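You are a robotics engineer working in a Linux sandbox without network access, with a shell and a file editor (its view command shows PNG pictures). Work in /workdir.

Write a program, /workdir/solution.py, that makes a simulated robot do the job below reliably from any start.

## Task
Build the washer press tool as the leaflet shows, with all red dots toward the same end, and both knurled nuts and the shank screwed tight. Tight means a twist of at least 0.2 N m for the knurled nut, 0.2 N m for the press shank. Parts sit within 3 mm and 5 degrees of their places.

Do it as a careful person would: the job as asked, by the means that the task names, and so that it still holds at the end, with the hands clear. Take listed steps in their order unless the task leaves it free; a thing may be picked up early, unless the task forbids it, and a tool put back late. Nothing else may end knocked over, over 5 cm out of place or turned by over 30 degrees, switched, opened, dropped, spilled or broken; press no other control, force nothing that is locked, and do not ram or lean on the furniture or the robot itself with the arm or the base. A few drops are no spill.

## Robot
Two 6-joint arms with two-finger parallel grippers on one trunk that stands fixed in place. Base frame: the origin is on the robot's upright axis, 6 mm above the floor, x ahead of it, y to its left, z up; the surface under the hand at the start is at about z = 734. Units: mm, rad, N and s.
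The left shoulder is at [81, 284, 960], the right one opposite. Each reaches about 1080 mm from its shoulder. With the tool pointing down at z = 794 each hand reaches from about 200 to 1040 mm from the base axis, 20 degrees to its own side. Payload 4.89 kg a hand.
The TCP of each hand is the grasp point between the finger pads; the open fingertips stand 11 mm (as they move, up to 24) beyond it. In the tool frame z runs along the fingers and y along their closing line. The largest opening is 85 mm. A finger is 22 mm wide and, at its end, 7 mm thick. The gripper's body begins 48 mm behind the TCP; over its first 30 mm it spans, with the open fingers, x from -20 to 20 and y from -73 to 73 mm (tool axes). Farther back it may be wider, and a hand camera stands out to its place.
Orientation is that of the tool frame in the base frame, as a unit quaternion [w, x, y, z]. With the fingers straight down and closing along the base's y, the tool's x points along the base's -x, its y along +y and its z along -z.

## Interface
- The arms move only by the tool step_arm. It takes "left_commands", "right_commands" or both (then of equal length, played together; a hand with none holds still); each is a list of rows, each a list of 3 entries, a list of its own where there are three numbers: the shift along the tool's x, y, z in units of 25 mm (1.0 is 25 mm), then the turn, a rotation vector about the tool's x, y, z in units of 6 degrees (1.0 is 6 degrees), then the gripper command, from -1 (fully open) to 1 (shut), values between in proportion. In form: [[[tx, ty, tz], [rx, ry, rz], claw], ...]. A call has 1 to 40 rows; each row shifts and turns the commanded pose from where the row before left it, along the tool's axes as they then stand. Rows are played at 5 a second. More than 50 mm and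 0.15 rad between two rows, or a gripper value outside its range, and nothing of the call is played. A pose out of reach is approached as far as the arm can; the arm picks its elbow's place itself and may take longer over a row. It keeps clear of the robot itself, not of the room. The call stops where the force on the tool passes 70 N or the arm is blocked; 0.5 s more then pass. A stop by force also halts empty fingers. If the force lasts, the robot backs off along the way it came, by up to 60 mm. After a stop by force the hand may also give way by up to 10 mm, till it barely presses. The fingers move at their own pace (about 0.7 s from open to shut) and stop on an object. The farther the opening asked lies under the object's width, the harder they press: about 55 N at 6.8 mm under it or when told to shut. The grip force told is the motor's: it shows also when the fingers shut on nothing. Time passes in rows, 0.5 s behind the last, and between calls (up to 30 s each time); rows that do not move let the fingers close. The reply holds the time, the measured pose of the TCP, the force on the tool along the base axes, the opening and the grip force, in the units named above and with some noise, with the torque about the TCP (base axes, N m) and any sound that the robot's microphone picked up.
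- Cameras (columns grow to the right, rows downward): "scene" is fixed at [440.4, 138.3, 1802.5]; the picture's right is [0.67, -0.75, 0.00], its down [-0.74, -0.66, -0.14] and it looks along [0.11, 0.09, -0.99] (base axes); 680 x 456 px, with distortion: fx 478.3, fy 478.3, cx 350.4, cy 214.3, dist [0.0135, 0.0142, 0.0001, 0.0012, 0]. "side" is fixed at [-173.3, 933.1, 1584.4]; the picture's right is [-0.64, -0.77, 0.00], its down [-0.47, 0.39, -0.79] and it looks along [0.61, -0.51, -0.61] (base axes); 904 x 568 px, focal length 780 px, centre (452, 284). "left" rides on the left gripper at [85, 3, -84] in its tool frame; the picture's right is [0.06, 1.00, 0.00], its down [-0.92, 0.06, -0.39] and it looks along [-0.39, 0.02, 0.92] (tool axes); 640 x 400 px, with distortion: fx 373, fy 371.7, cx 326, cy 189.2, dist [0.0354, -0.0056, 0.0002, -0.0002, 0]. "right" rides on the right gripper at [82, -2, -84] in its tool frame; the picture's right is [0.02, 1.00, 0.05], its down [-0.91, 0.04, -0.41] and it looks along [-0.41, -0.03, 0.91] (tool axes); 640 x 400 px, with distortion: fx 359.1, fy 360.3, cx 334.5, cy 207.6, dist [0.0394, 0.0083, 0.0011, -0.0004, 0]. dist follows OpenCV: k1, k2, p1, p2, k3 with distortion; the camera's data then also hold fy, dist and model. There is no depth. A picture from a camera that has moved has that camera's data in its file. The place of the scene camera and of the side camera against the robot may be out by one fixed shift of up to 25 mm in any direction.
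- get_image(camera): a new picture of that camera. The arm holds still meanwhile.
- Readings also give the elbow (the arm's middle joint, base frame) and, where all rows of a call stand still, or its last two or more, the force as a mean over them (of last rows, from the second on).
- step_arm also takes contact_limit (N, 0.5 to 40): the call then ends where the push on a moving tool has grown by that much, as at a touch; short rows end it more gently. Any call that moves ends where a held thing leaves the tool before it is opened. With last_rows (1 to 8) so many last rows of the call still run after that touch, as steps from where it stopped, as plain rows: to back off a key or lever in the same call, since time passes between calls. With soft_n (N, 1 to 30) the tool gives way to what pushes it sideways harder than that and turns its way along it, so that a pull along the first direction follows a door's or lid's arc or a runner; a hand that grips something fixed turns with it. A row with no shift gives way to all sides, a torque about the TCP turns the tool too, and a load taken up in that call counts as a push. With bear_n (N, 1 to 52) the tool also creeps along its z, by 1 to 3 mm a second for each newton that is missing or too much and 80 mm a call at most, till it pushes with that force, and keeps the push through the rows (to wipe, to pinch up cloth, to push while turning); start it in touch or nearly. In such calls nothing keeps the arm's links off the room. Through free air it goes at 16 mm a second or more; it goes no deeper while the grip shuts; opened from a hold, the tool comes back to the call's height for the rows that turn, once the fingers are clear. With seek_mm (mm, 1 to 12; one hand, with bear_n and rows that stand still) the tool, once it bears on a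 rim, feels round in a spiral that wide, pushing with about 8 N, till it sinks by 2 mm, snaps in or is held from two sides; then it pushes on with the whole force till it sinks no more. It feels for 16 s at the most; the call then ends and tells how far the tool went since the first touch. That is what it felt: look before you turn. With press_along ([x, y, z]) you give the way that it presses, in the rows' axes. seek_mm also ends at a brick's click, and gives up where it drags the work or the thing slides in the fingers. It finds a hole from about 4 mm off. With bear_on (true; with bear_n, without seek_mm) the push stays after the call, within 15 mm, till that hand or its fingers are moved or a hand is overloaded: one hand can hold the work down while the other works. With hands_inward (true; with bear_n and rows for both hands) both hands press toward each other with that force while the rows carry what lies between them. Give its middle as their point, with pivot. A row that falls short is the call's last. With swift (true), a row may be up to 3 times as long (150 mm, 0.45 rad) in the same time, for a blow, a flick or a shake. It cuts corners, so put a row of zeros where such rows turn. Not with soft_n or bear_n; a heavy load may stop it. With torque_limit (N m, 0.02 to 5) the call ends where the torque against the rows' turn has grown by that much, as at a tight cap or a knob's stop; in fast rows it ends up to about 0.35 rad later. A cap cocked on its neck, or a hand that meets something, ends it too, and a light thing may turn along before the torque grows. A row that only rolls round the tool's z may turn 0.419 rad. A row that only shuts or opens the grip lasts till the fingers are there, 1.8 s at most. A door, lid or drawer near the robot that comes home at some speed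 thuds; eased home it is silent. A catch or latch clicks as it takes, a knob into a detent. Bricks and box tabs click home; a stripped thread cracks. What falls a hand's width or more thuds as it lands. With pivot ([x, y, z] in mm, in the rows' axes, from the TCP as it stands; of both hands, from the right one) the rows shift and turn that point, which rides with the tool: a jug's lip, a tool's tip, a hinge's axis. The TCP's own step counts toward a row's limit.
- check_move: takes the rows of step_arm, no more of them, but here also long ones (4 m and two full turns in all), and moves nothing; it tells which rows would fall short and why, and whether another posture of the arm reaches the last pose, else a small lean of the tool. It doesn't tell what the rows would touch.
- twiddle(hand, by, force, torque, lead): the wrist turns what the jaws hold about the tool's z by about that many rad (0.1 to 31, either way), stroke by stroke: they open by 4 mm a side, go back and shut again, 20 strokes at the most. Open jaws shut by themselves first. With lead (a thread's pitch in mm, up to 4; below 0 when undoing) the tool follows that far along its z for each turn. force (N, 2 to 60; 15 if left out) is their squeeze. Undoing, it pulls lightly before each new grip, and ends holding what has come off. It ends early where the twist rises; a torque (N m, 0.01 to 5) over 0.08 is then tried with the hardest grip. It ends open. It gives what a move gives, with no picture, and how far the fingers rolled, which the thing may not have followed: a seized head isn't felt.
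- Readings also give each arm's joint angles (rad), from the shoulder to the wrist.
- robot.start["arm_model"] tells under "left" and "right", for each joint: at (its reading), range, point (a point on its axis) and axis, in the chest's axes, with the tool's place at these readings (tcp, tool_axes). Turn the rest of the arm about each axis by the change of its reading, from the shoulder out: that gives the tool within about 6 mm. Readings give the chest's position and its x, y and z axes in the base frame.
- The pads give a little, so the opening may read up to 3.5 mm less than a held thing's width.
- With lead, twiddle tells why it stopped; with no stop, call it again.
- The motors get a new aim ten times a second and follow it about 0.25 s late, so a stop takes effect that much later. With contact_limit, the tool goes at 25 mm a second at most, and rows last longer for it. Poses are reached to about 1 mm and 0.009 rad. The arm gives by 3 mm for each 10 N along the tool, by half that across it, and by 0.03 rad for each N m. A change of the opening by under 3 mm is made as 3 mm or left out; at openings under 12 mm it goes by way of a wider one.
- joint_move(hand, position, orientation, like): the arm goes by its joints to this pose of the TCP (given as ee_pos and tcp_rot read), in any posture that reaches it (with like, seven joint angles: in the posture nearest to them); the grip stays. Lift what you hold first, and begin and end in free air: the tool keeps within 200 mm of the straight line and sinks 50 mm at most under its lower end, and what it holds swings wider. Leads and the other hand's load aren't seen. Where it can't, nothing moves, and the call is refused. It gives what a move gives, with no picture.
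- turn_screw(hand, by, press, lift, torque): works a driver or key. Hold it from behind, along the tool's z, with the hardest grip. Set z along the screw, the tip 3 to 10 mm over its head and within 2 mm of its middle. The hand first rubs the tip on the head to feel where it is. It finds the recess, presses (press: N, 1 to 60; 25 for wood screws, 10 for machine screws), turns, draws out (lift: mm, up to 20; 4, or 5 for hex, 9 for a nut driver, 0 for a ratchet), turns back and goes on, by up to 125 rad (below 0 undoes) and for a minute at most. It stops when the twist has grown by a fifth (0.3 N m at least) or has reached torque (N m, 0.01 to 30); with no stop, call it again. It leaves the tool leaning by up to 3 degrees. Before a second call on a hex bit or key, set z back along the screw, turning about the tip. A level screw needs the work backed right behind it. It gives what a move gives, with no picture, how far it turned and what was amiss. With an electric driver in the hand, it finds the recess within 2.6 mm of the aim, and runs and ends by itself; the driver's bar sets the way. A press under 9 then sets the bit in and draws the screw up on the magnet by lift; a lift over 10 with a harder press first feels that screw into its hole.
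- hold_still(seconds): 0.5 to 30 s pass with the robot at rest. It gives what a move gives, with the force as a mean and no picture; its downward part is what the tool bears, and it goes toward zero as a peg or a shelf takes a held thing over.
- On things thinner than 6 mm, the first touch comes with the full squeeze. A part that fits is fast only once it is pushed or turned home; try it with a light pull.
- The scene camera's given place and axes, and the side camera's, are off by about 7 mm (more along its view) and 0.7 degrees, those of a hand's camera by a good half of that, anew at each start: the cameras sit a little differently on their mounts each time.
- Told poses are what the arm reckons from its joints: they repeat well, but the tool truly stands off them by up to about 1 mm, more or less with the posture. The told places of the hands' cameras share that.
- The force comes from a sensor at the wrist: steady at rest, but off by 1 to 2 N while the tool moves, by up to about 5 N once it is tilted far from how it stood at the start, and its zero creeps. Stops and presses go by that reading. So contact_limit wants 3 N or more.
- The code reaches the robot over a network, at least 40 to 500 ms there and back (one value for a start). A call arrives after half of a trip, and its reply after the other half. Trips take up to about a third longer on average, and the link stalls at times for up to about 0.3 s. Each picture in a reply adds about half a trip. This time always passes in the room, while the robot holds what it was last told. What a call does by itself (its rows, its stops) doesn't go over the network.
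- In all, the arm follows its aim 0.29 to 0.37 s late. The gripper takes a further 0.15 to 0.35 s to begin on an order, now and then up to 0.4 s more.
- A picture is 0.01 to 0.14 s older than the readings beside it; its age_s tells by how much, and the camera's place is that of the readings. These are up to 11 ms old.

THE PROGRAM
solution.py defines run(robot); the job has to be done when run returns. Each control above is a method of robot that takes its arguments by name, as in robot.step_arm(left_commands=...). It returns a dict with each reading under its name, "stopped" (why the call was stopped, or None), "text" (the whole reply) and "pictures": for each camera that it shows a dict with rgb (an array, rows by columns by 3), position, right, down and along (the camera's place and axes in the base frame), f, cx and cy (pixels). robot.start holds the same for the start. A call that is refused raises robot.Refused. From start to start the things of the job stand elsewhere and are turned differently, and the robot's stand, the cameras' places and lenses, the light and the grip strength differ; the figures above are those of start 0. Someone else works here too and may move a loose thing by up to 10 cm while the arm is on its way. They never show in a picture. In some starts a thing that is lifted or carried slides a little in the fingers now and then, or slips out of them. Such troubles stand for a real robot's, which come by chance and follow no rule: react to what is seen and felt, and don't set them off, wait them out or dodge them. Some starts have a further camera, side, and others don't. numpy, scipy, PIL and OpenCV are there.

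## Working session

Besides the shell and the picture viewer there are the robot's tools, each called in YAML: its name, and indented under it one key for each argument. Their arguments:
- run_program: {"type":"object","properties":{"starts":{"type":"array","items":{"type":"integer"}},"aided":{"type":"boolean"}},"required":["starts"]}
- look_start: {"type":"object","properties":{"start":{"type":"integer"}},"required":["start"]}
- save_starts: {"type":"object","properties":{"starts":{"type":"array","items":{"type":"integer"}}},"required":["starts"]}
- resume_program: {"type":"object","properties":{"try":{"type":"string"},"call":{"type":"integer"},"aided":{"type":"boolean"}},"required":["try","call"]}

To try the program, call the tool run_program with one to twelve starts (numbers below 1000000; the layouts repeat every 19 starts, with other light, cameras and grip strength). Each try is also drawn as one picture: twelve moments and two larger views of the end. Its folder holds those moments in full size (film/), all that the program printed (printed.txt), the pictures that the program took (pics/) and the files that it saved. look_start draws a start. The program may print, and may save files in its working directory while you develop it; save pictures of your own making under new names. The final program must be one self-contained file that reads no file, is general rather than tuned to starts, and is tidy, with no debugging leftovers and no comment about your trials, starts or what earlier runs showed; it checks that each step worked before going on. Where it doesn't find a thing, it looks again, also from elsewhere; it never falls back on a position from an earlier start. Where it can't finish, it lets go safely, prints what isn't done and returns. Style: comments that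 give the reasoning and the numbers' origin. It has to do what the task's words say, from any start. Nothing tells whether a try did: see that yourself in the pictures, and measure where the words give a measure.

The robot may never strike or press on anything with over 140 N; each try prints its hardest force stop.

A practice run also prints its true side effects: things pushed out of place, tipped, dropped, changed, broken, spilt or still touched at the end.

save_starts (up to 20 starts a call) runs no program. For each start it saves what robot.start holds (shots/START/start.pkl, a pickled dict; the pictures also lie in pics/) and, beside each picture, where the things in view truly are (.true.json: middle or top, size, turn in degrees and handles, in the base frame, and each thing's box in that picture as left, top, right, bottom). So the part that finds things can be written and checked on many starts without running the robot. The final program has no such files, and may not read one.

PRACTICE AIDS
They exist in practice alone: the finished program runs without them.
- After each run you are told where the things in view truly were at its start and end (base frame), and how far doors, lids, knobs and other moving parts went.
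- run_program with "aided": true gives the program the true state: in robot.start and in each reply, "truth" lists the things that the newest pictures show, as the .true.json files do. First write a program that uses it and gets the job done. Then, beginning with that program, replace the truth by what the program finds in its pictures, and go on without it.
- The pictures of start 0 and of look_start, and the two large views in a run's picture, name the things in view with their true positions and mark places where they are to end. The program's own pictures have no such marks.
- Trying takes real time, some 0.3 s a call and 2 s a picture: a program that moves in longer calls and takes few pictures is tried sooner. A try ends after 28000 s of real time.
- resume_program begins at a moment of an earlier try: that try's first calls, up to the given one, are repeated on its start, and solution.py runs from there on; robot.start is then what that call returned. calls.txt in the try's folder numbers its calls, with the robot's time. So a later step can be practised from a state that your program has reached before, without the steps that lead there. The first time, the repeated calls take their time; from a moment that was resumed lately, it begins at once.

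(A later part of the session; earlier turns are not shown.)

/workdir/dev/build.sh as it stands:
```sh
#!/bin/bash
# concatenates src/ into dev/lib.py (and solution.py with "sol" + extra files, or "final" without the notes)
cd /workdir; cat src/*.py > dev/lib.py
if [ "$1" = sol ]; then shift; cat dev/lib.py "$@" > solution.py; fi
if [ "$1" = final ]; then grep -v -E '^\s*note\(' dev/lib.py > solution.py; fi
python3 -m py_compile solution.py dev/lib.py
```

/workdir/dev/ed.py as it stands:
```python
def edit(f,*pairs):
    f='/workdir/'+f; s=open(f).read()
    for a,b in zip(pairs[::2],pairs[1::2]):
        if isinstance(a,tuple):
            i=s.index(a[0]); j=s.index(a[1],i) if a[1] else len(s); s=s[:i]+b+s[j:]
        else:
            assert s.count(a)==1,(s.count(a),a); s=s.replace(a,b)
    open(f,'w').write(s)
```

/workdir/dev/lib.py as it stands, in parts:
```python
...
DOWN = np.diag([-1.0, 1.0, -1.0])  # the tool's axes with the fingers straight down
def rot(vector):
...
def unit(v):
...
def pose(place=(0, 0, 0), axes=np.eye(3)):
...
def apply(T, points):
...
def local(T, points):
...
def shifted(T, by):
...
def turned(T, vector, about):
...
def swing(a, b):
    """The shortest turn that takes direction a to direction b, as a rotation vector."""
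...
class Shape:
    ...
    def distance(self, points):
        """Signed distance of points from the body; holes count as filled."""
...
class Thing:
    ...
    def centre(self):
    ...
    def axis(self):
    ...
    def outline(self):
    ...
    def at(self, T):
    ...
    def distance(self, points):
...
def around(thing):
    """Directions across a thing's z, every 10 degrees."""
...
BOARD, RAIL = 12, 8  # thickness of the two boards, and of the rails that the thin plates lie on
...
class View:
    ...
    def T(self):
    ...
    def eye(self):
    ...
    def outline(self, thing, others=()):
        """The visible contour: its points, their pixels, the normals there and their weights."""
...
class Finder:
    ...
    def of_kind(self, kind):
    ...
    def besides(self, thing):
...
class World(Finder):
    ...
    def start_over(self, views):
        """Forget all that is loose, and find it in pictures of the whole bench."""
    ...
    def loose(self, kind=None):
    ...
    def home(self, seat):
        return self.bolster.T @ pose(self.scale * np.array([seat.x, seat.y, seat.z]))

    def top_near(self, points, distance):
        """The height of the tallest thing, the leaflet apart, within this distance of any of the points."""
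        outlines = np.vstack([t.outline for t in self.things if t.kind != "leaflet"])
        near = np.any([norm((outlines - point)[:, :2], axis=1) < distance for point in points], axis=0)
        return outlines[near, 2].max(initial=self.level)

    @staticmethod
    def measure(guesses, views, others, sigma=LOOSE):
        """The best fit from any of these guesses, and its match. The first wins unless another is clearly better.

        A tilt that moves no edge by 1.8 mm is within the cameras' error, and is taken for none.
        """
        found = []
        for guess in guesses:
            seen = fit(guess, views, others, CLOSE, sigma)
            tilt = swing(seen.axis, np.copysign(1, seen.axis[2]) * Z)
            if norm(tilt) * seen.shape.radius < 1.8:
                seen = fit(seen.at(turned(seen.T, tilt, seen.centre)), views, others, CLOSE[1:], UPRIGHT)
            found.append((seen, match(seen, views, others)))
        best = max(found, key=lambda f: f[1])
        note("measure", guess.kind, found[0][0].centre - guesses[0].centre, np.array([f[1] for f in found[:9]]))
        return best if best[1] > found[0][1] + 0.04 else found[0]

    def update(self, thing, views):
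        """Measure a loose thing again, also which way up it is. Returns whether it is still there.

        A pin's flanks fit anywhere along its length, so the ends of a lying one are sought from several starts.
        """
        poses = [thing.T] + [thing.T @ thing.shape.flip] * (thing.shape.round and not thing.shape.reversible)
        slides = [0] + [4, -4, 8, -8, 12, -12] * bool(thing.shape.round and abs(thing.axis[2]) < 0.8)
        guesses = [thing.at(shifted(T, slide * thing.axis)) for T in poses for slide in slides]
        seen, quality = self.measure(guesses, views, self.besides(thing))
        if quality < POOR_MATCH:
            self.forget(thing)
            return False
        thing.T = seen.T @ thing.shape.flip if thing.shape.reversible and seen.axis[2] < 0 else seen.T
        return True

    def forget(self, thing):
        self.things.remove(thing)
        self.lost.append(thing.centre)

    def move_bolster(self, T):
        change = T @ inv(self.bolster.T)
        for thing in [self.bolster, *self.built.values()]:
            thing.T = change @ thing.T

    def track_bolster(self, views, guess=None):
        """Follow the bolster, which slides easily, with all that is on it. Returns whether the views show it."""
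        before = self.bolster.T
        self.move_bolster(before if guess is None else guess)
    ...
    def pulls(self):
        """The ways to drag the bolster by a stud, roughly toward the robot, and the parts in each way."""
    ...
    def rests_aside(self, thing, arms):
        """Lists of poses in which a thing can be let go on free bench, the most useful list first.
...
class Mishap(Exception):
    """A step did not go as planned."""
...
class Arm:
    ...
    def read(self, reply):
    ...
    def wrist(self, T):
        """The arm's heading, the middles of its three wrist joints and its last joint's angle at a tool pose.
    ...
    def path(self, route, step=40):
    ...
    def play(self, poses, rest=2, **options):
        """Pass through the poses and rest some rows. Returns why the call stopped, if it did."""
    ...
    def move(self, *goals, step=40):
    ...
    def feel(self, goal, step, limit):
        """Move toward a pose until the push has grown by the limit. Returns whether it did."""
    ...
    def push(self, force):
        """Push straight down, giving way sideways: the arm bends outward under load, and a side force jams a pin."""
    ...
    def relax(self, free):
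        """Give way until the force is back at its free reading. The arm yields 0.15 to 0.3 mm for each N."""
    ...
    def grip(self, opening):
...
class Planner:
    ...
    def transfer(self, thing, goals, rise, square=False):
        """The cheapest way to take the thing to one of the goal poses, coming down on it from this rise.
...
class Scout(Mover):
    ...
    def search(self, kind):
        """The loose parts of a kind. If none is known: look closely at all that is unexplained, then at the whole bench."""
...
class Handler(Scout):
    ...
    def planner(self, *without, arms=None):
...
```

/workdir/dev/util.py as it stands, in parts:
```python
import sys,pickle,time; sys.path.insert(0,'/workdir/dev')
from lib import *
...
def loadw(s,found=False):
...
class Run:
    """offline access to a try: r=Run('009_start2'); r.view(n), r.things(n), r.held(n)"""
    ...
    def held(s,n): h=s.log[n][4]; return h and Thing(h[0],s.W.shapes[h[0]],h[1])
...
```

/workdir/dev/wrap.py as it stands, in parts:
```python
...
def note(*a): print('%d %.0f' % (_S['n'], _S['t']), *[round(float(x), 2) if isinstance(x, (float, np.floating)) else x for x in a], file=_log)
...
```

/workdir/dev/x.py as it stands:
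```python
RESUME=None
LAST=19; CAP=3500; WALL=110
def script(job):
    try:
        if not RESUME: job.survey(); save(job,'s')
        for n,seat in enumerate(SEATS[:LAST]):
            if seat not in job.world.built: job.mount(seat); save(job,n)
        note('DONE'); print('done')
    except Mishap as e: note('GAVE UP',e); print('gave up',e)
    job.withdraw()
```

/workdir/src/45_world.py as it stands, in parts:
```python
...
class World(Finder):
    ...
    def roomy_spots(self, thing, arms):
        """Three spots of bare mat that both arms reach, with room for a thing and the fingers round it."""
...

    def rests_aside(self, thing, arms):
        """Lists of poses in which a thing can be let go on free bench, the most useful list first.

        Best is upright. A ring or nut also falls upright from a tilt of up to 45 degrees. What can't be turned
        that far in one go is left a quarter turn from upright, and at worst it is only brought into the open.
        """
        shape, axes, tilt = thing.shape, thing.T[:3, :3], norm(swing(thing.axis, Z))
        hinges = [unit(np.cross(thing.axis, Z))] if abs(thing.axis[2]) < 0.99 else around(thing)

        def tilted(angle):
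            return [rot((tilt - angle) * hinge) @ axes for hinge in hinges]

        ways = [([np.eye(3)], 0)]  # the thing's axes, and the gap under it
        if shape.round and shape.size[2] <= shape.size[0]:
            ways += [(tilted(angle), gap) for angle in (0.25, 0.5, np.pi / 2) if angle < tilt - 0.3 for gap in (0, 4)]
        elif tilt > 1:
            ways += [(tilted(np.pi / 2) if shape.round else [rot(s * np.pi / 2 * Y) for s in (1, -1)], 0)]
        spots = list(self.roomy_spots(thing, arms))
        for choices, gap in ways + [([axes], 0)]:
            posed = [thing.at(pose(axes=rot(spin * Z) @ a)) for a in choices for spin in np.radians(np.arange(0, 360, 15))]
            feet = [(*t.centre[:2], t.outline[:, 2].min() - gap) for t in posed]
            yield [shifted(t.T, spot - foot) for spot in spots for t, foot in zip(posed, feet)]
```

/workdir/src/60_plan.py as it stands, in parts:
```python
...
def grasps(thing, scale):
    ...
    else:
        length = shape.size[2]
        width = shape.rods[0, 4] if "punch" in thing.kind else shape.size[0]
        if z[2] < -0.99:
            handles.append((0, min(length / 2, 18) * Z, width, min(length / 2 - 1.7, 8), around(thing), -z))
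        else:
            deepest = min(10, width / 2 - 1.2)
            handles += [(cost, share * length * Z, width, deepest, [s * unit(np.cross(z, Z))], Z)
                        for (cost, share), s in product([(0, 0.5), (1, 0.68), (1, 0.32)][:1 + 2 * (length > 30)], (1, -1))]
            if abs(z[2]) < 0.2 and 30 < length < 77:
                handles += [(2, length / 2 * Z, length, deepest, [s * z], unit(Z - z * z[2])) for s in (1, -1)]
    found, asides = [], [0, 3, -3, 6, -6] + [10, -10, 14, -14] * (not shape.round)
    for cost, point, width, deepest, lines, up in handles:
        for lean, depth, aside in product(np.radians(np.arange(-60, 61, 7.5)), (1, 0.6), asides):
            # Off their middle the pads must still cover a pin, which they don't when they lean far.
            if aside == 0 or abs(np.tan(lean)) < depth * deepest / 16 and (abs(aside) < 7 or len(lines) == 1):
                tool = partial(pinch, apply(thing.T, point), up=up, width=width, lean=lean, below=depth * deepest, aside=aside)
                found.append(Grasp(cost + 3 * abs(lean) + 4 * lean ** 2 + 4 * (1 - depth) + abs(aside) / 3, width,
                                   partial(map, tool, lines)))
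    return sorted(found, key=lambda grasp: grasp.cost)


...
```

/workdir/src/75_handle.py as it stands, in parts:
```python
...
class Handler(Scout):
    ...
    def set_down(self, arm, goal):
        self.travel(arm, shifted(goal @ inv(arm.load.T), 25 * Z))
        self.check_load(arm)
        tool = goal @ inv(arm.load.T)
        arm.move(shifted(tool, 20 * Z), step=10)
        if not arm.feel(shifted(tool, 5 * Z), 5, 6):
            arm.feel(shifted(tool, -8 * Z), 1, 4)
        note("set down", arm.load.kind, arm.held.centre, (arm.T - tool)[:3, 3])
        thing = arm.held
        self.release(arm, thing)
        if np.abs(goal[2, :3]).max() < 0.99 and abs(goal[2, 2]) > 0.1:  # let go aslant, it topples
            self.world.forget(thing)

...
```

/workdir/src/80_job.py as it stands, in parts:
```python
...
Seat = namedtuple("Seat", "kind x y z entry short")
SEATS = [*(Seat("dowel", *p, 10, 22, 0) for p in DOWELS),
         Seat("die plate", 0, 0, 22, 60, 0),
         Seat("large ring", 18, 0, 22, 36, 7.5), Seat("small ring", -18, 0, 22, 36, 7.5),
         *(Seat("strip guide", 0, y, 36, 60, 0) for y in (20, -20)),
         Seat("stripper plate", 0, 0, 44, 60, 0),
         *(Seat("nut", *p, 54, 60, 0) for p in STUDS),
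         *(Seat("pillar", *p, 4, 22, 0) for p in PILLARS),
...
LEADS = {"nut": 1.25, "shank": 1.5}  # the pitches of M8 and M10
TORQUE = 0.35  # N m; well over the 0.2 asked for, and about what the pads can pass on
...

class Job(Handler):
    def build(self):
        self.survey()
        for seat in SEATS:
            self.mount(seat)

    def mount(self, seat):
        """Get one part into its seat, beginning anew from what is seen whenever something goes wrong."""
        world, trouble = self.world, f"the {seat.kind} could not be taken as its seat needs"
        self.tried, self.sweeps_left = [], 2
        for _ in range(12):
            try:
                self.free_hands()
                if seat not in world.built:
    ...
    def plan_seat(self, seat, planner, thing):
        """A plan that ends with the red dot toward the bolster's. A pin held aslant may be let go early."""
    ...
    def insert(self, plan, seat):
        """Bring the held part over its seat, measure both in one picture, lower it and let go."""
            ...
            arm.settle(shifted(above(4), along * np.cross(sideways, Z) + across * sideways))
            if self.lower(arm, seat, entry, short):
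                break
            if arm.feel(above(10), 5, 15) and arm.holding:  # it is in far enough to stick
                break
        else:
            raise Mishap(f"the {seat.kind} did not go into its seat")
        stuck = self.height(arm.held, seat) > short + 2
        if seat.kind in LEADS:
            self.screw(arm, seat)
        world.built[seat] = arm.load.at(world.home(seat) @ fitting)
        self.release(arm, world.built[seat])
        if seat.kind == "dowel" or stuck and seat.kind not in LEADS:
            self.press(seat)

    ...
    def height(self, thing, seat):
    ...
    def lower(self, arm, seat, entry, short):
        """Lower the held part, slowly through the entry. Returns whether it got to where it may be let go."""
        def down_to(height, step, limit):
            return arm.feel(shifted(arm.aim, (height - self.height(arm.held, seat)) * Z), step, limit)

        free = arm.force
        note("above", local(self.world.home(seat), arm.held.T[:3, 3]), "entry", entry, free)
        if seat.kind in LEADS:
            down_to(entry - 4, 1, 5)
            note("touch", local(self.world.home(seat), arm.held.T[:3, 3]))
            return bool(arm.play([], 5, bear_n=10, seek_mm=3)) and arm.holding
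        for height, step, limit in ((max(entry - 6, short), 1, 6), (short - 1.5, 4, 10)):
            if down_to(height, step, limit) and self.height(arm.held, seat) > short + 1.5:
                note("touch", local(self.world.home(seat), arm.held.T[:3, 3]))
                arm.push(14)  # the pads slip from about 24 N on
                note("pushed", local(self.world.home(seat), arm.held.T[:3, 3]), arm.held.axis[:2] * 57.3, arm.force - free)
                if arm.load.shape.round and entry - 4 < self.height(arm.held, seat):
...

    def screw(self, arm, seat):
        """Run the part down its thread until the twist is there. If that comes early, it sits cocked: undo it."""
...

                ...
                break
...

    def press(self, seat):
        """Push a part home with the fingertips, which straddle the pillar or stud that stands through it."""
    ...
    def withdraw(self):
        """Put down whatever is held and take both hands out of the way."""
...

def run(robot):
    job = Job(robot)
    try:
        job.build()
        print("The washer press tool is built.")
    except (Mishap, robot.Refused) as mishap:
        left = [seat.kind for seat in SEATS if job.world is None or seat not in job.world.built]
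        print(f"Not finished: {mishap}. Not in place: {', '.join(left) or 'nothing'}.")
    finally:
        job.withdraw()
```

```bash
cd /workdir; cut -c1-250 runs/014*/log.txt | head -60
```

```text
319 705 measure nut [-0.41 -0.61  1.29] [0.63 0.44]
319 705 take nut right cost 0.31 at [ 539.88 -162.74  741.18] tilt 0.0 lean 0.0
324 712 last look [-0.18  0.06  0.19] 0.61
326 718 gripped -0.2 [-0.6  0.6  0.9]
327 718 load [ 0.99 -0.19 27.76] [ 0.77 -0.5   0.  ] 0.54
330 725 load now [-0.    0.25 -0.92] -0.02 0.57
330 725 bolster [ 0.44  1.18 -0.09] 0.18 0.75
333 730 above [ 0.51  0.52 10.02] [0.  0.6 0.5] [-0.05 -0.02  0.  ] roll -0.01 w 21.9 wall 490.86
334 732 above [ 0.51  0.52 12.02] [-0.2  0.2  0.6] [-0.02 -0.01  0.01] roll -0.01 w 21.9 wall 503.79
335 734 down [ 0.72  0.43 10.82] [-0.2  0.3  0.3] [-0.03 -0.02 -0.01] roll -0.01 w 21.9 wall 513.48
336 735 down [0.51 0.52 9.92] [-0.5  0.3  0.3] [-0.03 -0.04  0.  ] roll -0.01 w 21.9 wall 526.58
337 737 down [0.51 0.52 9.92] [-0.5  0.4  0.2] [-0.05 -0.05 -0.01] roll -0.01 w 21.9 wall 543.05
338 739 down [0.4  0.71 8.42] [-0.2  0.7  0.6] [-0.11 -0.05 -0.02] roll -0.01 w 21.9 wall 562.13
339 741 down [0.4  0.71 8.42] [-0.5  0.4  3.3] [-0.1  -0.02 -0.01] roll -0.01 w 21.9 wall 583.25
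340 743 down [0.4  0.71 8.42] [-0.7 -0.3  5.3] [-0.07  0.02  0.01] roll -0.01 w 21.9 wall 600.88
341 745 down [0.4  0.71 8.42] [-0.9 -0.6  7.3] [-0.08  0.06  0.01] roll -0.01 w 21.9 wall 618.07
342 746 up [0.4  0.71 8.42] [-0.7 -0.4  5.6] [-0.04  0.03  0.02] roll -0.01 w 21.9 wall 635.47
343 748 up [0.4  0.71 8.42] [-0.4  0.5  3.6] [-0.11 -0.01  0.01] roll -0.01 w 21.9 wall 652.25
344 750 up [0.4  0.71 8.42] [0.  0.4 0.8] [-0.06  0.02  0.  ] roll -0.01 w 21.9 wall 670.04
345 752 up [0.34 0.69 8.42] [-0.2  0.4 -2. ] [-0.04 -0.01  0.01] roll -0.01 w 21.9 wall 689.09
346 754 up [ 0.3   0.6  10.32] [-0.2  0.3  0. ] [-0.04  0.   -0.02] roll -0.0 w 21.9 wall 701.57
347 756 up [ 0.71  0.53 11.32] [-0.6  0.4  0.5] [-0.04 -0.07 -0.01] roll -0.01 w 21.9 wall 713.04
348 757 up [ 0.28  0.9  12.12] [-0.3  0.4  0.4] [-0.07 -0.04 -0.01] roll -0.01 w 21.9 wall 724.92
349 759 up [ 0.4   0.71 13.02] [-0.7  0.   0.3] [-0.01 -0.09 -0.02] roll -0.01 w 21.9 wall 731.19
350 761 up [ 0.4   0.71 13.82] [-0.4  0.1  0.6] [-0.02 -0.06 -0.01] roll -0.01 w 21.9 wall 732.85
351 763 down [ 0.4   0.71 12.72] [-0.2 -0.2  0.5] [ 0.02 -0.02 -0.02] roll -0.01 w 21.9 wall 734.39
352 765 down [ 0.5   0.72 11.52] [-0.3  0.6  0.9] [-0.1  -0.03 -0.01] roll -0.01 w 21.9 wall 739.97
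353 766 down [ 0.5   0.72 11.52] [-0.6  0.4  0.9] [-0.07 -0.07 -0.01] roll -0.01 w 21.9 wall 750.19
354 768 down [ 0.5   0.62 10.42] [-0.6  0.8  0.7] [-0.11 -0.06  0.01] roll -0.01 w 21.9 wall 760.73
355 770 down [0.68 0.93 9.42] [-0.4  0.2  0.8] [-0.02 -0.06  0.02] roll -0.01 w 21.9 wall 775.53
356 772 down [0.71 0.53 8.32] [-0.4 -0.4  0.6] [ 0.05 -0.02  0.02] roll -0.01 w 21.9 wall 793.44
357 774 down [0.66 0.51 8.32] [-0.4 -0.4  3.5] [0.05 0.   0.04] roll -0.01 w 21.9 wall 809.4
358 777 rolled [0.9  0.39 7.92] [-1.6 -1.4  3.9] [0.   0.21 0.02] roll 2.09 w 21.9 wall 833.85
359 778 up [0.9  0.41 7.92] [0.4 0.9 1.2] [-0.13  0.07  0.02] roll 2.09 w 21.9 wall 849.84
360 780 up [0.98 0.42 7.92] [-2.1 -1.4 -0.1] [-0.12  0.03  0.03] roll 2.09 w 21.9 wall 868.22
361 782 up [0.98 0.42 7.92] [-2.  -1.  -0.5] [-0.17  0.05  0.03] roll 2.09 w 21.9 wall 886.59
362 784 up [0.98 0.42 7.92] [-1.8 -0.7 -2.6] [-0.18  0.03  0.03] roll 2.09 w 21.9 wall 904.28
363 786 up [0.98 0.42 7.92] [-1.9 -0.9 -5.1] [-0.18  0.02  0.03] roll 2.09 w 21.9 wall 923.02
364 788 up [0.88 0.41 7.92] [-2.4 -1.  -7.7] [-0.15 -0.06  0.04] roll 2.09 w 21.9 wall 941.4
367 793 relaxed [0.95 0.43 7.92] [0.4 1.1 0.5] [-0.18  0.14 -0.01] roll 2.09 w 21.9 wall 980.92
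368 821   # twiddle {'hand': 'right', 'by': 6, 'lead': 1.25, 'torque': 0.35} | fingers rolled: 6.004 strokes: 3
368 821 tw [0.22 0.43 7.42] [0.  0.1 1. ] [-0.02  0.02 -0.02] roll 1.81 w 32.7 wall 1106.89
368 821 {'stopped': None, 'time': 820.7, 'chest position': [0.1, 0.0, 959.7], 'chest axes': [[1.0, 0.0, 0.0], [0.0, 1.0, 0.0], [0.0, 0.0, 1.0]], 'fingers rolled': 6.004, 'strokes': 3}
368 821 Traceback (most recent call last):
  File "solution.py", line 1984, in run
    try: script(job)
         ~~~~~~^^^^^
  File "solution.py", line 2002, in script
    job.mount(SEATS[8])
    ~~~~~~~~~^^^^^^^^^^
  File "solution.py", line 1753, in mount
    self.advance(seat)
    ~~~~~~~~~~~~^^^^^^
  File "solution.py", line 1771, in advance
    self.insert(plan, seat)
    ~~~~~~~~~~~^^^^^^^^^^^^
  File "solution.py", line 1806, in insert
    if self.lower(arm, seat, entry, short):
       ~~~~~~~~~~^^^^^^^^^^^^^^^^^^^^^^^^^
  File "solution.py", line 2000, in lower
```

```bash
cd /workdir && cat > /tmp/e.py <<'E'
import sys; sys.path.insert(0,'/workdir/dev')
from ed import edit
edit('src/80_job.py',
'Seat("nut", *p, 54, 60, 0)','Seat("nut", *p, 54, 62, 0)',
('''        if seat.kind in LEADS:
            down_to(entry - 4''','''        for height, step, limit in'''),
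'''        if seat.kind in LEADS:
            return down_to(0, 1, 4) and self.catch_thread(arm, free)
''',
('''    def screw(''','''    def press('''),
'''    @staticmethod
    def catch_thread(arm, free):
        """Give the part a third of a turn under a light push. Returns whether it then holds against a light pull."""
        rolls = np.linspace(0, min(2.2, 2.8 - arm.wrist(arm.T)[2]), 8)
        arm.play([arm.aim @ pose(axes=rot(roll * Z)) for roll in rolls], bear_n=6)
        caught = arm.feel(shifted(arm.aim, 9 * Z), 1, 7 + max(0, (arm.force - free)[2]))
        note("caught", caught, arm.force - free)
        arm.relax(free)
        return caught and arm.holding

    def screw(self, arm, seat):
        """Run the part down its thread until the twist is there. If that comes early, it sits cocked: undo it."""
        def twiddle(by, **options):
            reply = self.robot.twiddle(hand=arm.side, by=by, lead=float(np.copysign(lead, by)), **options)
            arm.read(reply)
            arm.aim, arm.opening = arm.T, arm.width
            note("twiddled", local(self.world.home(seat), arm.held.T[:3, 3]), arm.held.axis[:2] * 57.3, arm.width, way_left)
            return reply

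        lead, squeeze, way_left = LEADS[seat.kind], arm.opening, self.height(arm.held, seat)
        for _ in range(6):
            reply = twiddle(31, torque=TORQUE)
            way_left -= reply.get("fingers rolled", 0) / (2 * np.pi) * lead
            stopped = reply["stopped"] or ""
            slipped_at = re.search(r"([\\d.]+) N m", stopped)
            if "torque asked" in stopped or slipped_at and float(slipped_at[1]) > 0.26:
                break
            # The tool follows the thread only about half of the way, and would lose the knurl.
            arm.move(shifted(arm.aim, (max(way_left, 0) - self.height(arm.held, seat)) * Z))
        else:
            self.faults.append(f"the {seat.kind} could not be screwed tight")
        if way_left > 3:
            twiddle(-31)
            arm.grip(squeeze)
            raise Mishap(f"the {seat.kind} did not run down its thread")

''',
'''class Job(Handler):
''','''class Job(Handler):
    def __init__(self, robot):
        super().__init__(robot)
        self.faults = []  # what is amiss, to be told at the end

''',
('''def run(robot):''',None),
'''def run(robot):
    job = Job(robot)
    try:
        job.build()
    except (Mishap, robot.Refused) as mishap:
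        left = [seat.kind for seat in SEATS if job.world is None or seat not in job.world.built]
        job.faults += [str(mishap), f"not in place: {', '.join(left) or 'nothing'}"]
    finally:
        job.withdraw()
    print(f"Not finished: {'; '.join(job.faults)}." if job.faults else "The washer press tool is built.")
''')
edit('dev/x.py',"note('DONE'); print('done')","note('DONE',job.faults); print('done',job.faults)")
E
python3 /tmp/e.py; dev/build.sh
cat > dev/t8.py <<'E'
from util import *
D=lambda p:f'{p.arm.side[0]}{p.cost:.1f}/{np.degrees(np.arccos(min(1,-p.tool[2,2]))):.0f}' if p else 'X'
def settle(W,t):
    """crude physics after a slanted release"""
    if t.shape.round and .1<abs(t.axis[2])<.99:
        to=Z if t.axis[2]>.7 and t.shape.size[2]<=t.shape.size[0] else unit(t.axis*(1,1,0)); t.T=turned(t.T,swing(t.axis,to),t.centre)
    t.T=shifted(t.T,(W.level-t.outline[:,2].min())*Z)
def simulate(J,seat,things=None):
    W=J.world; out=''
    for _ in range(5):
        P=[(p.cost if p else 99,p,t) for t in things or W.loose(seat.kind) for p in [J.plan_seat(seat,J.planner(t),t)]]
        if not P: return out+f' {seat.kind}:none',False
        c,p,t=min(P,key=lambda x:x[0])
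        if c>2.5: out+=f' {seat.kind}:'+D(p)
        if p: t.T=W.home(seat); W.built[seat]=t; return out,True
        for n,G in enumerate(W.rests_aside(t,J.arms)):
            p=J.planner(t).transfer(t,G,30)
            if p: t.T=p.goal; out+=f' aside{n}:{D(p)}>{np.degrees(np.arccos(min(1,t.axis[2]))):.0f}'; settle(W,t); break
        else: return out+' STUCK',False
    return out+' LOOP',False
def setup(s):
    V,W,tr=loadw(s,True); J=Job(FakeRobot); J.world=W
    views=[v for v in V if v.tag=='survey']; keep=W.things; W.find=lambda *a:0; W.start_over(views); W.things=keep
    th=[W.scale*np.array([q.x,q.y,q.entry+45]) for q in SEATS if q.kind in LEADS]
    strain=lambda T:max(min(a.strain(pose(p,DOWN)) for a in J.arms) for p in apply(T,th))
    if strain(W.bolster.T)>=.85:
        P=min(W.pulls(),key=lambda pull: norm(pull.way)+60*len(pull.blockers)+60*max(strain(pull.end),.4)+1000*max(strain(pull.end),.75)+40*(norm(pull.way)>46)); W.move_bolster(P.end)
    return J
if __name__=='__main__':
  for s in map(int,sys.argv[1:]):
    J=setup(s); t0=time.time(); out=''.join(simulate(J,seat)[0] for seat in SEATS)
    print(s,'%.0fs'%(time.time()-t0),out,flush=True)
E
cat > dev/t10.py <<'E'
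# planner on dropped parts
from t8 import *
rng=np.random.default_rng(int(sys.argv[1]))
for s in map(int,sys.argv[2:]):
    J=setup(s); W=J.world
    for seat in SEATS:
        if not W.loose(seat.kind): continue
        t=W.loose(seat.kind)[0]; T0=t.T
        if len(W.loose(seat.kind))==1:
          for tip in [90,180]:
            if tip==180 and t.shape.reversible: continue
            for _ in range(200):
                u=rng.uniform(0,.9); p=T0[:3,3]*(1-u)+W.bolster.centre*u+rng.normal(0,20,3)
                t.T=pose(axes=rot(rng.uniform(0,6.3)*Z)@rot(np.radians(tip)*X)); t.T=shifted(t.T,p-t.centre)
                base=W.level+BOARD*W.scale*any(b.distance(np.r_[p[:2],W.level+5])<0 for b in W.of_kind('board'))
                t.T=shifted(t.T,(base-t.outline[:,2].min())*Z)
                if not any(o.distance(t.outline+.5*Z).min()<0 or t.distance(o.outline-.5*Z).min()<0 for o in W.besides(t)): break
            t0=time.time(); c=t.centre; gap=min(o.distance(t.centre) for o in W.besides(t) if o.kind!='board' or base==W.level); out,ok=simulate(J,seat,[t]); W.built.pop(seat,0)
            print(s,'ok ' if ok else 'BAD',seat.kind,tip,c[:2].round(),'gap %.0f'%gap,'%.0fs'%(time.time()-t0),out.replace(seat.kind,''),flush=True)
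        t.T=W.home(seat); W.built[seat]=t
E
cd dev; export OMP_NUM_THREADS=1; (timeout 550 python3 t10.py 1 2 6 > /tmp/a.txt 2>&1 &  timeout 550 python3 t10.py 2 11 13 >/tmp/b.txt 2>&1; wait); cat /tmp/a.txt /tmp/b.txt; timeout 100 python3 -c "
from t8 import *
r=Run('013_start3'); print(simulate(r.job,SEATS[9]))"
```

```text
2 ok  dowel 90 [ 672. -149.] gap 30 3s  :X aside1:r1.6/0>90 :r10.6/30
2 BAD die plate 90 [720.  83.] gap 35 7s  :X aside1:l7.9/30>90 :X aside1:l1.0/8>90 :X aside1:l1.0/8>90 :X aside1:l1.0/8>90 :X aside1:l1.0/8>90 LOOP
2 BAD die plate 180 [681. 273.] gap 58 4s  :X aside1:l0.0/0>180 :X aside1:l0.8/8>180 :X aside1:l0.8/8>180 :X aside1:l0.8/8>180 :X aside1:l0.8/8>180 LOOP
2 BAD large ring 90 [ 772. -338.] gap 26 3s  :X STUCK
2 ok  small ring 90 [ 581. -290.] gap 21 3s  :X aside4:r9.0/23>29
2 BAD strip guide 90 [616. 144.] gap 47 13s  :X aside1:r7.8/30>90 :X aside1:l0.1/0>90 :X aside1:l0.0/0>90 :X aside1:l0.0/0>90 :X aside1:l0.0/0>90 LOOP
2 BAD stripper plate 90 [712. 156.] gap 109 8s  :X aside1:l8.0/30>90 :X aside1:l1.0/8>90 :X aside1:l1.0/8>90 :X aside1:l1.0/8>90 :X aside1:l1.0/8>90 LOOP
2 BAD stripper plate 180 [709. 143.] gap 95 4s  :X aside1:l0.1/0>180 :X aside1:l0.8/8>180 :X aside1:l0.8/8>180 :X aside1:l0.8/8>180 :X aside1:l0.8/8>180 LOOP
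2 ok  nut 90 [ 636. -178.] gap 31 7s  :X aside5:r0.4/0>90 :X aside1:l7.9/23>14
2 BAD nut 180 [ 682. -207.] gap 23 9s  :X aside1:r0.2/0>180 :X aside1:l0.0/0>180 :X aside1:l0.0/0>180 :X aside1:l0.0/0>180 :X aside1:l0.0/0>180 LOOP
2 ok  pillar 90 [ 810. -272.] gap 2 1s  :r13.7/30
2 ok  spring 90 [ 712. -260.] gap 92 1s  :r8.4/30
2 BAD punch plate 90 [803. 123.] gap 73 7s  :X aside1:l7.9/30>90 :X aside1:l1.4/8>90 :X aside1:l1.2/8>90 :X aside1:l0.0/0>90 :X aside1:l1.2/8>90 LOOP
2 BAD punch plate 180 [822. 173.] gap 126 4s  :X aside1:l0.2/0>180 :X aside1:l0.9/8>180 :X aside1:l0.9/8>180 :X aside1:l0.9/8>180 :X aside1:l0.9/8>180 LOOP
2 ok  large punch 90 [ 591. -120.] gap 100 3s  :r9.2/30
2 BAD large punch 180 [674. -93.] gap 18 21s  :X aside1:r0.0/0>180 :X aside1:l0.0/0>180 :X aside1:l0.0/0>180 :X aside1:l0.0/0>180 :X aside1:l0.0/0>180 LOOP
2 ok  small punch 90 [ 689. -307.] gap 74 2s  :l9.1/30
2 BAD small punch 180 [ 736. -322.] gap 68 20s  :X aside1:r0.0/0>180 :X aside1:l0.0/0>180 :X aside1:l0.0/0>180 :X aside1:l0.0/0>180 :X aside1:l0.0/0>180 LOOP
2 BAD backing plate 90 [645. -48.] gap 33 14s  :X aside2:r4.0/0>90 :X aside1:l7.9/30>90 :X aside1:r0.0/0>90 :X aside1:r0.0/0>90 :X aside1:r0.0/0>90 LOOP
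2 BAD backing plate 180 [567.  -7.] gap 99 8s  :X aside1:r0.0/0>180 :X aside1:r0.0/0>180 :X aside1:r0.0/0>180 :X aside1:r0.0/0>180 :X aside1:r0.0/0>180 LOOP
2 ok  shank 90 [ 702. -345.] gap 74 2s  :X aside0:r7.8/30>0
2 BAD shank 180 [ 712. -256.] gap 93 10s  :X aside1:r0.0/0>180 :X aside1:r0.0/0>180 :X aside1:r0.0/0>180 :X aside1:r0.0/0>180 :X aside1:r0.0/0>180 LOOP
6 ok  dowel 90 [ 544. -289.] gap 13 1s  :r12.4/45
6 BAD die plate 90 [729. 208.] gap 64 10s  :X aside1:l7.9/30>90 :X aside1:l0.1/0>90 :X aside1:l0.0/0>90 :X aside1:l0.0/0>90 :X aside1:l0.0/0>90 LOOP
6 BAD die plate 180 [722. 219.] gap 60 4s  :X aside1:l0.0/0>180 :X aside1:l0.0/0>180 :X aside1:l0.0/0>180 :X aside1:l0.0/0>180 :X aside1:l0.0/0>180 LOOP
6 ok  large ring 90 [ 527. -231.] gap 31 6s  :X aside1:r9.6/23>14
6 ok  small ring 90 [ 673. -264.] gap 30 2s  :X aside3:r6.7/8>29
6 BAD strip guide 90 [642.  91.] gap 67 16s  :X aside1:l7.9/30>90 :X aside1:l0.1/0>90 :X aside1:l0.0/0>90 :X aside1:l0.0/0>90 :X aside1:l0.0/0>90 LOOP
6 BAD stripper plate 90 [718.  82.] gap 82 12s  :X aside1:r7.8/30>90 :X aside1:l0.0/0>90 :X aside1:l0.0/0>90 :X aside1:l0.0/0>90 :X aside1:l0.0/0>90 LOOP
6 BAD stripper plate 180 [705.  70.] gap 71 4s  :X aside1:r0.0/0>180 :X aside1:r0.0/0>180 :X aside1:r0.0/0>180 :X aside1:r0.0/0>180 :X aside1:r0.0/0>180 LOOP
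6 ok  nut 90 [ 742. -248.] gap 52 4s  :X aside3:r6.1/8>29
6 BAD nut 180 [ 709. -240.] gap 37 9s  :X aside1:r0.1/0>180 :X aside1:r0.0/0>180 :X aside1:r0.0/0>180 :X aside1:r0.0/0>180 :X aside1:r0.0/0>180 LOOP
6 ok  pillar 90 [ 743. -318.] gap 26 1s  :r10.2/30
6 ok  spring 90 [ 715. -289.] gap 19 5s  :X aside1:r3.4/0>90 :r8.4/30
6 ok  punch plate 90 [846.  82.] gap 105 2s  :X aside1:r7.9/30>90 :r8.2/30
6 BAD punch plate 180 [798. -10.] gap 49 4s  :X aside1:l0.4/0>180 :X aside1:l0.6/8>180 :X aside1:l0.6/8>180 :X aside1:l0.6/8>180 :X aside1:l0.6/8>180 LOOP
6 ok  large punch 90 [ 535. -417.] gap 65 2s  :r9.1/30
6 BAD large punch 180 [ 627. -209.] gap 34 20s  :X aside1:r0.0/0>180 :X aside1:r0.0/0>180 :X aside1:r0.0/0>180 :X aside1:r0.0/0>180 :X aside1:r0.0/0>180 LOOP
6 BAD small punch 90 [ 668. -305.] gap 60 11s  :X aside1:r0.3/0>90 :X aside1:r0.0/0>90 :X aside1:r0.0/0>90 :X aside1:r0.0/0>90 :X aside1:r0.0/0>90 LOOP
6 BAD small punch 180 [ 651. -352.] gap 60 20s  :X aside1:r0.0/0>180 :X aside1:l0.0/0>180 :X aside1:r0.0/0>180 :X aside1:r0.0/0>180 :X aside1:l0.0/0>180 LOOP
6 BAD backing plate 90 [649.   4.] gap 19 14s  :X aside2:l4.9/15>90 :X aside1:l7.9/30>90 :X aside1:l0.0/0>90 :X aside1:l0.0/0>90 :X aside1:l0.0/0>90 LOOP
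6 BAD backing plate 180 [674. 102.] gap 109 8s  :X aside1:l0.1/0>180 :X aside1:l0.0/0>180 :X aside1:l0.0/0>180 :X aside1:l0.0/0>180 :X aside1:l0.0/0>180 LOOP
6 ok  shank 90 [ 533. -246.] gap 18 4s  :X aside1:l3.4/0>90 :X aside0:l12.4/30>0
6 BAD shank 180 [ 416. -439.] gap 32 9s  :X aside1:l1.2/8>180 :X aside1:l0.0/0>180 :X aside1:r0.0/0>180 :X aside1:r0.0/0>180 :X aside1:r0.0/0>180 LOOP
11 ok  dowel 90 [ 566. -225.] gap 71 1s  :r10.8/30
11 BAD die plate 90 [650. 225.] gap 59 9s  :X aside1:l7.9/30>90 :X aside1:l0.0/0>90 :X aside1:l0.0/0>90 :X aside1:l0.0/0>90 :X aside1:l0.0/0>90 LOOP
11 BAD die plate 180 [648. 243.] gap 75 4s  :X aside1:l0.2/0>180 :X aside1:l0.0/0>180 :X aside1:l0.0/0>180 :X aside1:l0.0/0>180 :X aside1:l0.0/0>180 LOOP
11 ok  large ring 90 [ 727. -272.] gap 34 4s  :X aside3:r6.0/8>29
11 BAD small ring 90 [ 693. -240.] gap 38 2s  :X STUCK
11 BAD strip guide 90 [596.  -7.] gap 24 14s  :X aside1:r9.9/38>90 :X aside1:l0.0/0>90 :X aside1:l0.0/0>90 :X aside1:l0.0/0>90 :X aside1:l0.0/0>90 LOOP
11 BAD stripper plate 90 [665. 116.] gap 89 10s  :X aside1:l7.9/30>90 :X aside1:l0.0/0>90 :X aside1:l0.0/0>90 :X aside1:l0.0/0>90 :X aside1:l0.0/0>90 LOOP
11 BAD stripper plate 180 [636. 148.] gap 114 4s  :X aside1:r0.2/0>180 :X aside1:r0.0/0>180 :X aside1:r0.0/0>180 :X aside1:r0.0/0>180 :X aside1:r0.0/0>180 LOOP
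11 ok  nut 90 [556. -84.] gap 43 4s  :X aside3:r6.4/8>29
11 BAD nut 180 [518. -88.] gap 32 9s  :X aside1:r0.0/0>180 :X aside1:r0.0/0>180 :X aside1:r0.0/0>180 :X aside1:r0.0/0>180 :X aside1:l0.0/0>180 LOOP
11 BAD pillar 90 [ 701. -149.] gap -0 4s  :X STUCK
11 ok  spring 90 [ 672. -269.] gap 30 1s  :r13.4/30
11 ok  punch plate 90 [747.  98.] gap 94 2s  :X aside1:l7.8/30>90 :l8.2/30
11 BAD punch plate 180 [763. 151.] gap 148 4s  :X aside1:l0.0/0>180 :X aside1:l0.0/0>180 :X aside1:l0.0/0>180 :X aside1:l0.0/0>180 :X aside1:l0.0/0>180 LOOP
11 ok  large punch 90 [ 657. -212.] gap 34 6s  :X aside1:r3.0/15>90 :r8.9/30
11 BAD large punch 180 [ 651. -218.] gap 42 20s  :X aside1:l0.0/0>180 :X aside1:r0.0/0>180 :X aside1:l0.0/0>180 :X aside1:r0.0/0>180 :X aside1:r0.0/0>180 LOOP
11 ok  small punch 90 [ 598. -494.] gap 28 1s  :r13.7/30
11 BAD small punch 180 [ 630. -412.] gap 62 20s  :X aside1:r0.0/0>180 :X aside1:l0.0/0>180 :X aside1:l0.0/0>180 :X aside1:l0.0/0>180 :X aside1:l0.0/0>180 LOOP
11 BAD backing plate 90 [556. -21.] gap 60 11s  :X aside1:r7.9/30>90 :X aside1:r0.1/0>90 :X aside1:r0.0/0>90 :X aside1:r0.0/0>90 :X aside1:r0.0/0>90 LOOP
11 BAD backing plate 180 [572. -28.] gap 43 7s  :X aside1:l0.7/8>180 :X aside1:l0.0/0>180 :X aside1:l0.0/0>180 :X aside1:l0.0/0>180 :X aside1:l0.0/0>180 LOOP
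11 ok  shank 90 [ 488. -508.] gap 92 2s  :X aside0:r10.6/45>0
11 BAD shank 180 [ 466. -473.] gap 64 10s  :X aside1:r0.4/0>180 :X aside1:r0.0/0>180 :X aside1:r0.0/0>180 :X aside1:r0.0/0>180 :X aside1:r0.0/0>180 LOOP
13 ok  dowel 90 [716. -88.] gap 32 1s  :l13.0/45
13 BAD die plate 90 [763. 145.] gap 26 11s  :X aside1:l7.8/30>90 :X aside1:r0.0/0>90 :X aside1:r0.0/0>90 :X aside1:r0.0/0>90 :X aside1:r0.0/0>90 LOOP
13 BAD die plate 180 [769. 374.] gap 63 4s  :X aside1:l0.2/0>180 :X aside1:l0.0/0>180 :X aside1:l0.0/0>180 :X aside1:l0.0/0>180 :X aside1:l0.0/0>180 LOOP
13 ok  large ring 90 [ 591. -157.] gap 25 7s  :X aside3:r10.4/45>29
13 ok  small ring 90 [695.  -4.] gap 24 7s  :X aside5:r3.5/8>90 :X aside3:l6.9/8>29
13 BAD strip guide 90 [663. 271.] gap 77 15s  :X aside1:r7.9/30>90 :X aside1:r0.0/0>90 :X aside1:r0.0/0>90 :X aside1:r0.0/0>90 :X aside1:r0.0/0>90 LOOP
13 BAD stripper plate 90 [736. 225.] gap 94 12s  :X aside1:l7.8/30>90 :X aside1:r0.0/0>90 :X aside1:r0.0/0>90 :X aside1:r0.0/0>90 :X aside1:r0.0/0>90 LOOP
13 BAD stripper plate 180 [799. 169.] gap 47 4s  :X aside1:l0.0/0>180 :X aside1:l0.0/0>180 :X aside1:l0.0/0>180 :X aside1:l0.0/0>180 :X aside1:l0.0/0>180 LOOP
13 ok  nut 90 [915. -15.] gap 81 6s  :X aside5:l5.3/23>90 :X aside3:r7.1/15>29
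13 BAD nut 180 [886. -11.] gap 64 9s  :X aside1:r0.9/8>180 :X aside1:l0.0/0>180 :X aside1:l0.0/0>180 :X aside1:l0.0/0>180 :X aside1:l0.0/0>180 LOOP
13 ok  pillar 90 [ 795. -154.] gap 42 1s  :l9.5/30
13 ok  spring 90 [ 788. -214.] gap 43 2s  :r12.1/30
13 ok  punch plate 90 [837. 305.] gap 161 2s  :X aside1:l7.9/30>90 :r8.1/30
13 BAD punch plate 180 [814. 198.] gap 18 4s  :X aside1:l0.1/0>180 :X aside1:r0.1/0>180 :X aside1:r0.0/0>180 :X aside1:r0.0/0>180 :X aside1:r0.0/0>180 LOOP
13 ok  large punch 90 [846. -76.] gap 31 4s  :X aside1:r1.5/8>90 :r9.0/30
13 BAD large punch 180 [838. -89.] gap 35 19s  :X aside1:r0.0/0>180 :X aside1:l0.0/0>180 :X aside1:r0.0/0>180 :X aside1:l0.0/0>180 :X aside1:l0.0/0>180 LOOP
13 ok  small punch 90 [ 737. -287.] gap 26 2s  :l9.0/30
13 BAD small punch 180 [ 744. -278.] gap 29 19s  :X aside1:r0.0/0>180 :X aside1:r0.0/0>180 :X aside1:r0.0/0>180 :X aside1:r0.0/0>180 :X aside1:r0.0/0>180 LOOP
13 BAD backing plate 90 [725. 332.] gap 211 10s  :X aside1:l7.8/30>90 :X aside1:r0.0/0>90 :X aside1:r0.0/0>90 :X aside1:r0.0/0>90 :X aside1:r0.0/0>90 LOOP
13 BAD backing plate 180 [710. 367.] gap 246 7s  :X aside1:l0.2/0>180 :X aside1:l0.0/0>180 :X aside1:l0.0/0>180 :X aside1:l0.0/0>180 :X aside1:l0.0/0>180 LOOP
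13 ok  shank 90 [ 546. -118.] gap 74 2s  :X aside0:r8.1/30>0
13 BAD shank 180 [641. -79.] gap 51 10s  :X aside1:r0.0/0>180 :X aside1:l0.0/0>180 :X aside1:l0.0/0>180 :X aside1:r0.0/0>180 :X aside1:r0.0/0>180 LOOP
(' nut:X STUCK', False)
```

```bash
cd /workdir && cat > /tmp/e.py <<'E'
import sys; sys.path.insert(0,'/workdir/dev')
from ed import edit
edit('src/45_world.py',
('''    def rests_aside(''',None),
'''    def rests_aside(self, thing, arms):
        """Lists of poses in which a thing can be let go on free bench, the most useful list first.

        Best is upright; a ring or nut also falls upright from a tilt. What can't be turned that far in one go
        is left a quarter turn from upright and pointing another way. At worst it is only brought into the open.
        A leaning finger may reach lower than the thing, which must then drop by a small gap.
        """
        shape, axes, tilt = thing.shape, thing.T[:3, :3], np.arccos(np.clip(thing.axis[2], -1, 1))
        hinges = [unit(np.cross(thing.axis, Z))] if abs(thing.axis[2]) < 0.99 else around(thing)

        def tilted(angle):
            return [rot((tilt - angle) * hinge) @ axes for hinge in hinges]

        ways = [([np.eye(3)], 0)]  # the thing's axes, and the gap under it
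        if shape.size[2] <= shape.size[0] and tilt > 0.6:
            ways += [(tilted(0.45), 0), (tilted(0.45), 5)] if shape.round else [([np.eye(3)], 6), ([np.eye(3)], 14)]
        if tilt > 1:
            quarters = tilted(np.pi / 2) if shape.round else [rot(s * np.pi / 2 * Y) for s in (1, -1)]
            ways += [(quarters, gap) for gap in (0, 6, 14)[:1 + 2 * shape.round]]
        spots = list(self.roomy_spots(thing, arms))
        for choices, gap in ways + [([axes], 0), ([axes], 6)]:
            posed = [thing.at(pose(axes=rot(spin * Z) @ a)) for a in choices for spin in np.radians(np.arange(0, 360, 15))]
            posed = [t for t in posed if t.axis[:2] @ thing.axis[:2] < 0.2]
            feet = [(*t.centre[:2], t.outline[:, 2].min() - gap) for t in posed]
            yield [shifted(t.T, spot - foot) for spot in spots for t, foot in zip(posed, feet)]

''')
edit('src/60_plan.py',
'''product([(0, 0.5), (1, 0.68), (1, 0.32)][:1 + 2 * (length > 30)], (1, -1))]''',
'''product([(0, 0.5), (1, 0.7), (1, 0.3)], (1, -1))]''',
'(1, 0.6), asides)','(1, 0.6, 0.35), asides)',
'''            if aside == 0 or abs(np.tan(lean)) < depth * deepest / 16 and (abs(aside) < 7 or len(lines) == 1):
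''','''            covered = aside == 0 or abs(np.tan(lean)) < depth * deepest / 16 and (abs(aside) < 7 or len(lines) == 1)
            if covered and (depth > 0.5 or depth * deepest > 2.5):
''')
edit('src/75_handle.py',
'''            arm.feel(shifted(tool, -8 * Z), 1, 4)
''','''            arm.feel(shifted(tool, -12 * Z), 1, 4)
''',
'''        if np.abs(goal[2, :3]).max() < 0.99 and abs(goal[2, 2]) > 0.1:  # let go aslant, it topples
''','''        if 0.1 < abs(thing.axis[2]) < 0.99 or thing.outline[:, 2].min() > self.world.level + 3:  # it topples or drops
''')
E
python3 /tmp/e.py; dev/build.sh; cd dev; export OMP_NUM_THREADS=1; (timeout 550 python3 t10.py 1 2 6 > /tmp/a.txt 2>&1 &  timeout 550 python3 t10.py 2 11 13 >/tmp/b.txt 2>&1; wait); grep "^2 " /tmp/a.txt; grep -h BAD /tmp/a.txt /tmp/b.txt; cat /tmp/a.txt /tmp/b.txt | wc -l; timeout 25 python3 -c "
from t8 import *
r=Run('013_start3'); print(simulate(r.job,SEATS[9]))"
```

```text
2 ok  dowel 90 [ 672. -149.] gap 30 3s  :X aside1:l1.8/0>90 :l10.7/30
2 ok  die plate 90 [720.  83.] gap 35 6s  :X aside3:r7.9/30>90 :X aside2:r11.0/45>0
2 ok  die plate 180 [681. 273.] gap 58 6s  :X aside3:r7.9/30>90 :X aside2:l9.0/38>0
2 BAD large ring 90 [ 772. -338.] gap 26 8s  :X STUCK
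2 ok  small ring 90 [ 581. -290.] gap 21 5s  :X aside2:r9.3/23>26
2 ok  strip guide 90 [616. 144.] gap 47 8s  :X aside3:r7.8/30>90 :X aside2:r8.7/38>0
2 ok  stripper plate 90 [712. 156.] gap 109 6s  :X aside3:l8.0/30>90 :X aside2:r10.7/45>0
2 ok  stripper plate 180 [709. 143.] gap 95 6s  :X aside3:r8.0/30>90 :X aside2:l9.0/38>0
2 ok  nut 90 [ 636. -178.] gap 31 10s  :X aside3:r0.5/0>90 :X aside1:l5.9/23>26
2 ok  nut 180 [ 682. -207.] gap 23 16s  :X aside5:r8.0/30>90 :X aside1:l5.6/23>26
2 ok  pillar 90 [ 810. -272.] gap 2 1s  :r13.5/30
2 ok  spring 90 [ 712. -260.] gap 92 1s  :r8.4/30
2 ok  punch plate 90 [803. 123.] gap 73 4s  :X aside3:l7.9/30>90 :X aside1:l14.4/60>0
2 ok  punch plate 180 [822. 173.] gap 126 2s  :X aside3:l7.9/30>90 :l8.1/30
2 ok  large punch 90 [ 591. -120.] gap 100 2s  :r9.2/30
2 ok  large punch 180 [674. -93.] gap 18 13s  :X aside2:r8.5/37>90 :r9.0/30
2 ok  small punch 90 [ 689. -307.] gap 74 2s  :l9.0/30
2 ok  small punch 180 [ 736. -322.] gap 68 13s  :X aside3:r8.5/38>90 :l8.9/30
2 ok  backing plate 90 [645. -48.] gap 33 7s  :X aside4:r4.2/0>90 :X aside2:l12.7/38>0
2 ok  backing plate 180 [567.  -7.] gap 99 7s  :X aside3:r7.8/30>90 :X aside1:r14.5/60>0
2 ok  shank 90 [ 702. -345.] gap 74 2s  :X aside0:r7.8/30>0
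2 ok  shank 180 [ 712. -256.] gap 93 8s  :X aside2:r8.5/37>90 :X aside0:r8.0/30>0
2 BAD large ring 90 [ 772. -338.] gap 26 8s  :X STUCK
11 BAD small ring 90 [ 693. -240.] gap 38 6s  :X STUCK
11 BAD pillar 90 [ 701. -149.] gap -0 6s  :X STUCK
88
(' nut:X aside0:r9.5/15>0', True)
```

```bash
cd /workdir/dev; export OMP_NUM_THREADS=1; (timeout 550 python3 t8.py 0 1 2 3 4 5 6 7 8 > /tmp/a.txt 2>&1 &  timeout 550 python3 t8.py 9 10 11 12 13 14 15 16 17 18 >/tmp/b.txt 2>&1; wait); cat /tmp/a.txt /tmp/b.txt | sed -E 's/ [a-z ]+:[lr][2-7]\.[0-9]\/[0-9]+//g'; cd ..; dev/build.sh sol dev/wrap.py dev/x.py; cat dev/x.py
```

```text
0 11s nut:X aside0:l2.3/15>0 shank:X aside0:l10.6/38>0
1 15s  large ring:X STUCK shank:X aside1:r4.4/15>90 shank:X aside0:r7.9/30>0
2 7s  shank:X aside0:r8.9/38>0
3 6s  nut:none shank:X aside0:r8.7/38>0
4 10s  nut:X aside0:r5.0/15>0 shank:X aside0:l8.8/38>0
5 7s  nut:X aside0:r1.1/8>0 shank:X aside0:l8.8/38>0
6 8s  punch plate:l10.5/12 shank:X aside0:r6.7/30>0
7 10s shank:X aside1:r1.3/8>90 shank:X aside0:l8.1/30>0
8 11s nut:X aside0:r2.5/15>0 shank:X aside0:r16.2/52>0
9 10s punch plate:r13.1/26 shank:X aside1:r0.8/8>90 shank:X aside0:l7.9/30>0
10 8s  shank:X aside0:l11.1/30>0
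11 7s shank:X aside0:l8.6/30>0
12 7s  shank:X aside0:r8.9/37>0
13 7s  nut:X aside0:r1.5/8>0 shank:X aside0:l10.6/38>0
14 10s shank:X aside0:r9.6/30>0
15 8s  nut:X aside0:r6.0/15>0 shank:X aside0:r8.9/38>0
16 10s  nut:X aside0:r1.4/0>0 shank:X aside0:l10.0/30>0
17 15s  nut:X aside0:r5.2/30>0 nut:X STUCK punch plate:X aside0:l8.5/23>0 shank:X aside0:r9.3/30>0
18 10s shank:X aside0:r8.5/30>0
RESUME=None
LAST=19; CAP=3500; WALL=110
def script(job):
    try:
        if not RESUME: job.survey(); save(job,'s')
        for n,seat in enumerate(SEATS[:LAST]):
            if seat not in job.world.built: job.mount(seat); save(job,n)
        note('DONE',job.faults); print('done',job.faults)
    except Mishap as e: note('GAVE UP',e); print('gave up',e)
    job.withdraw()
```

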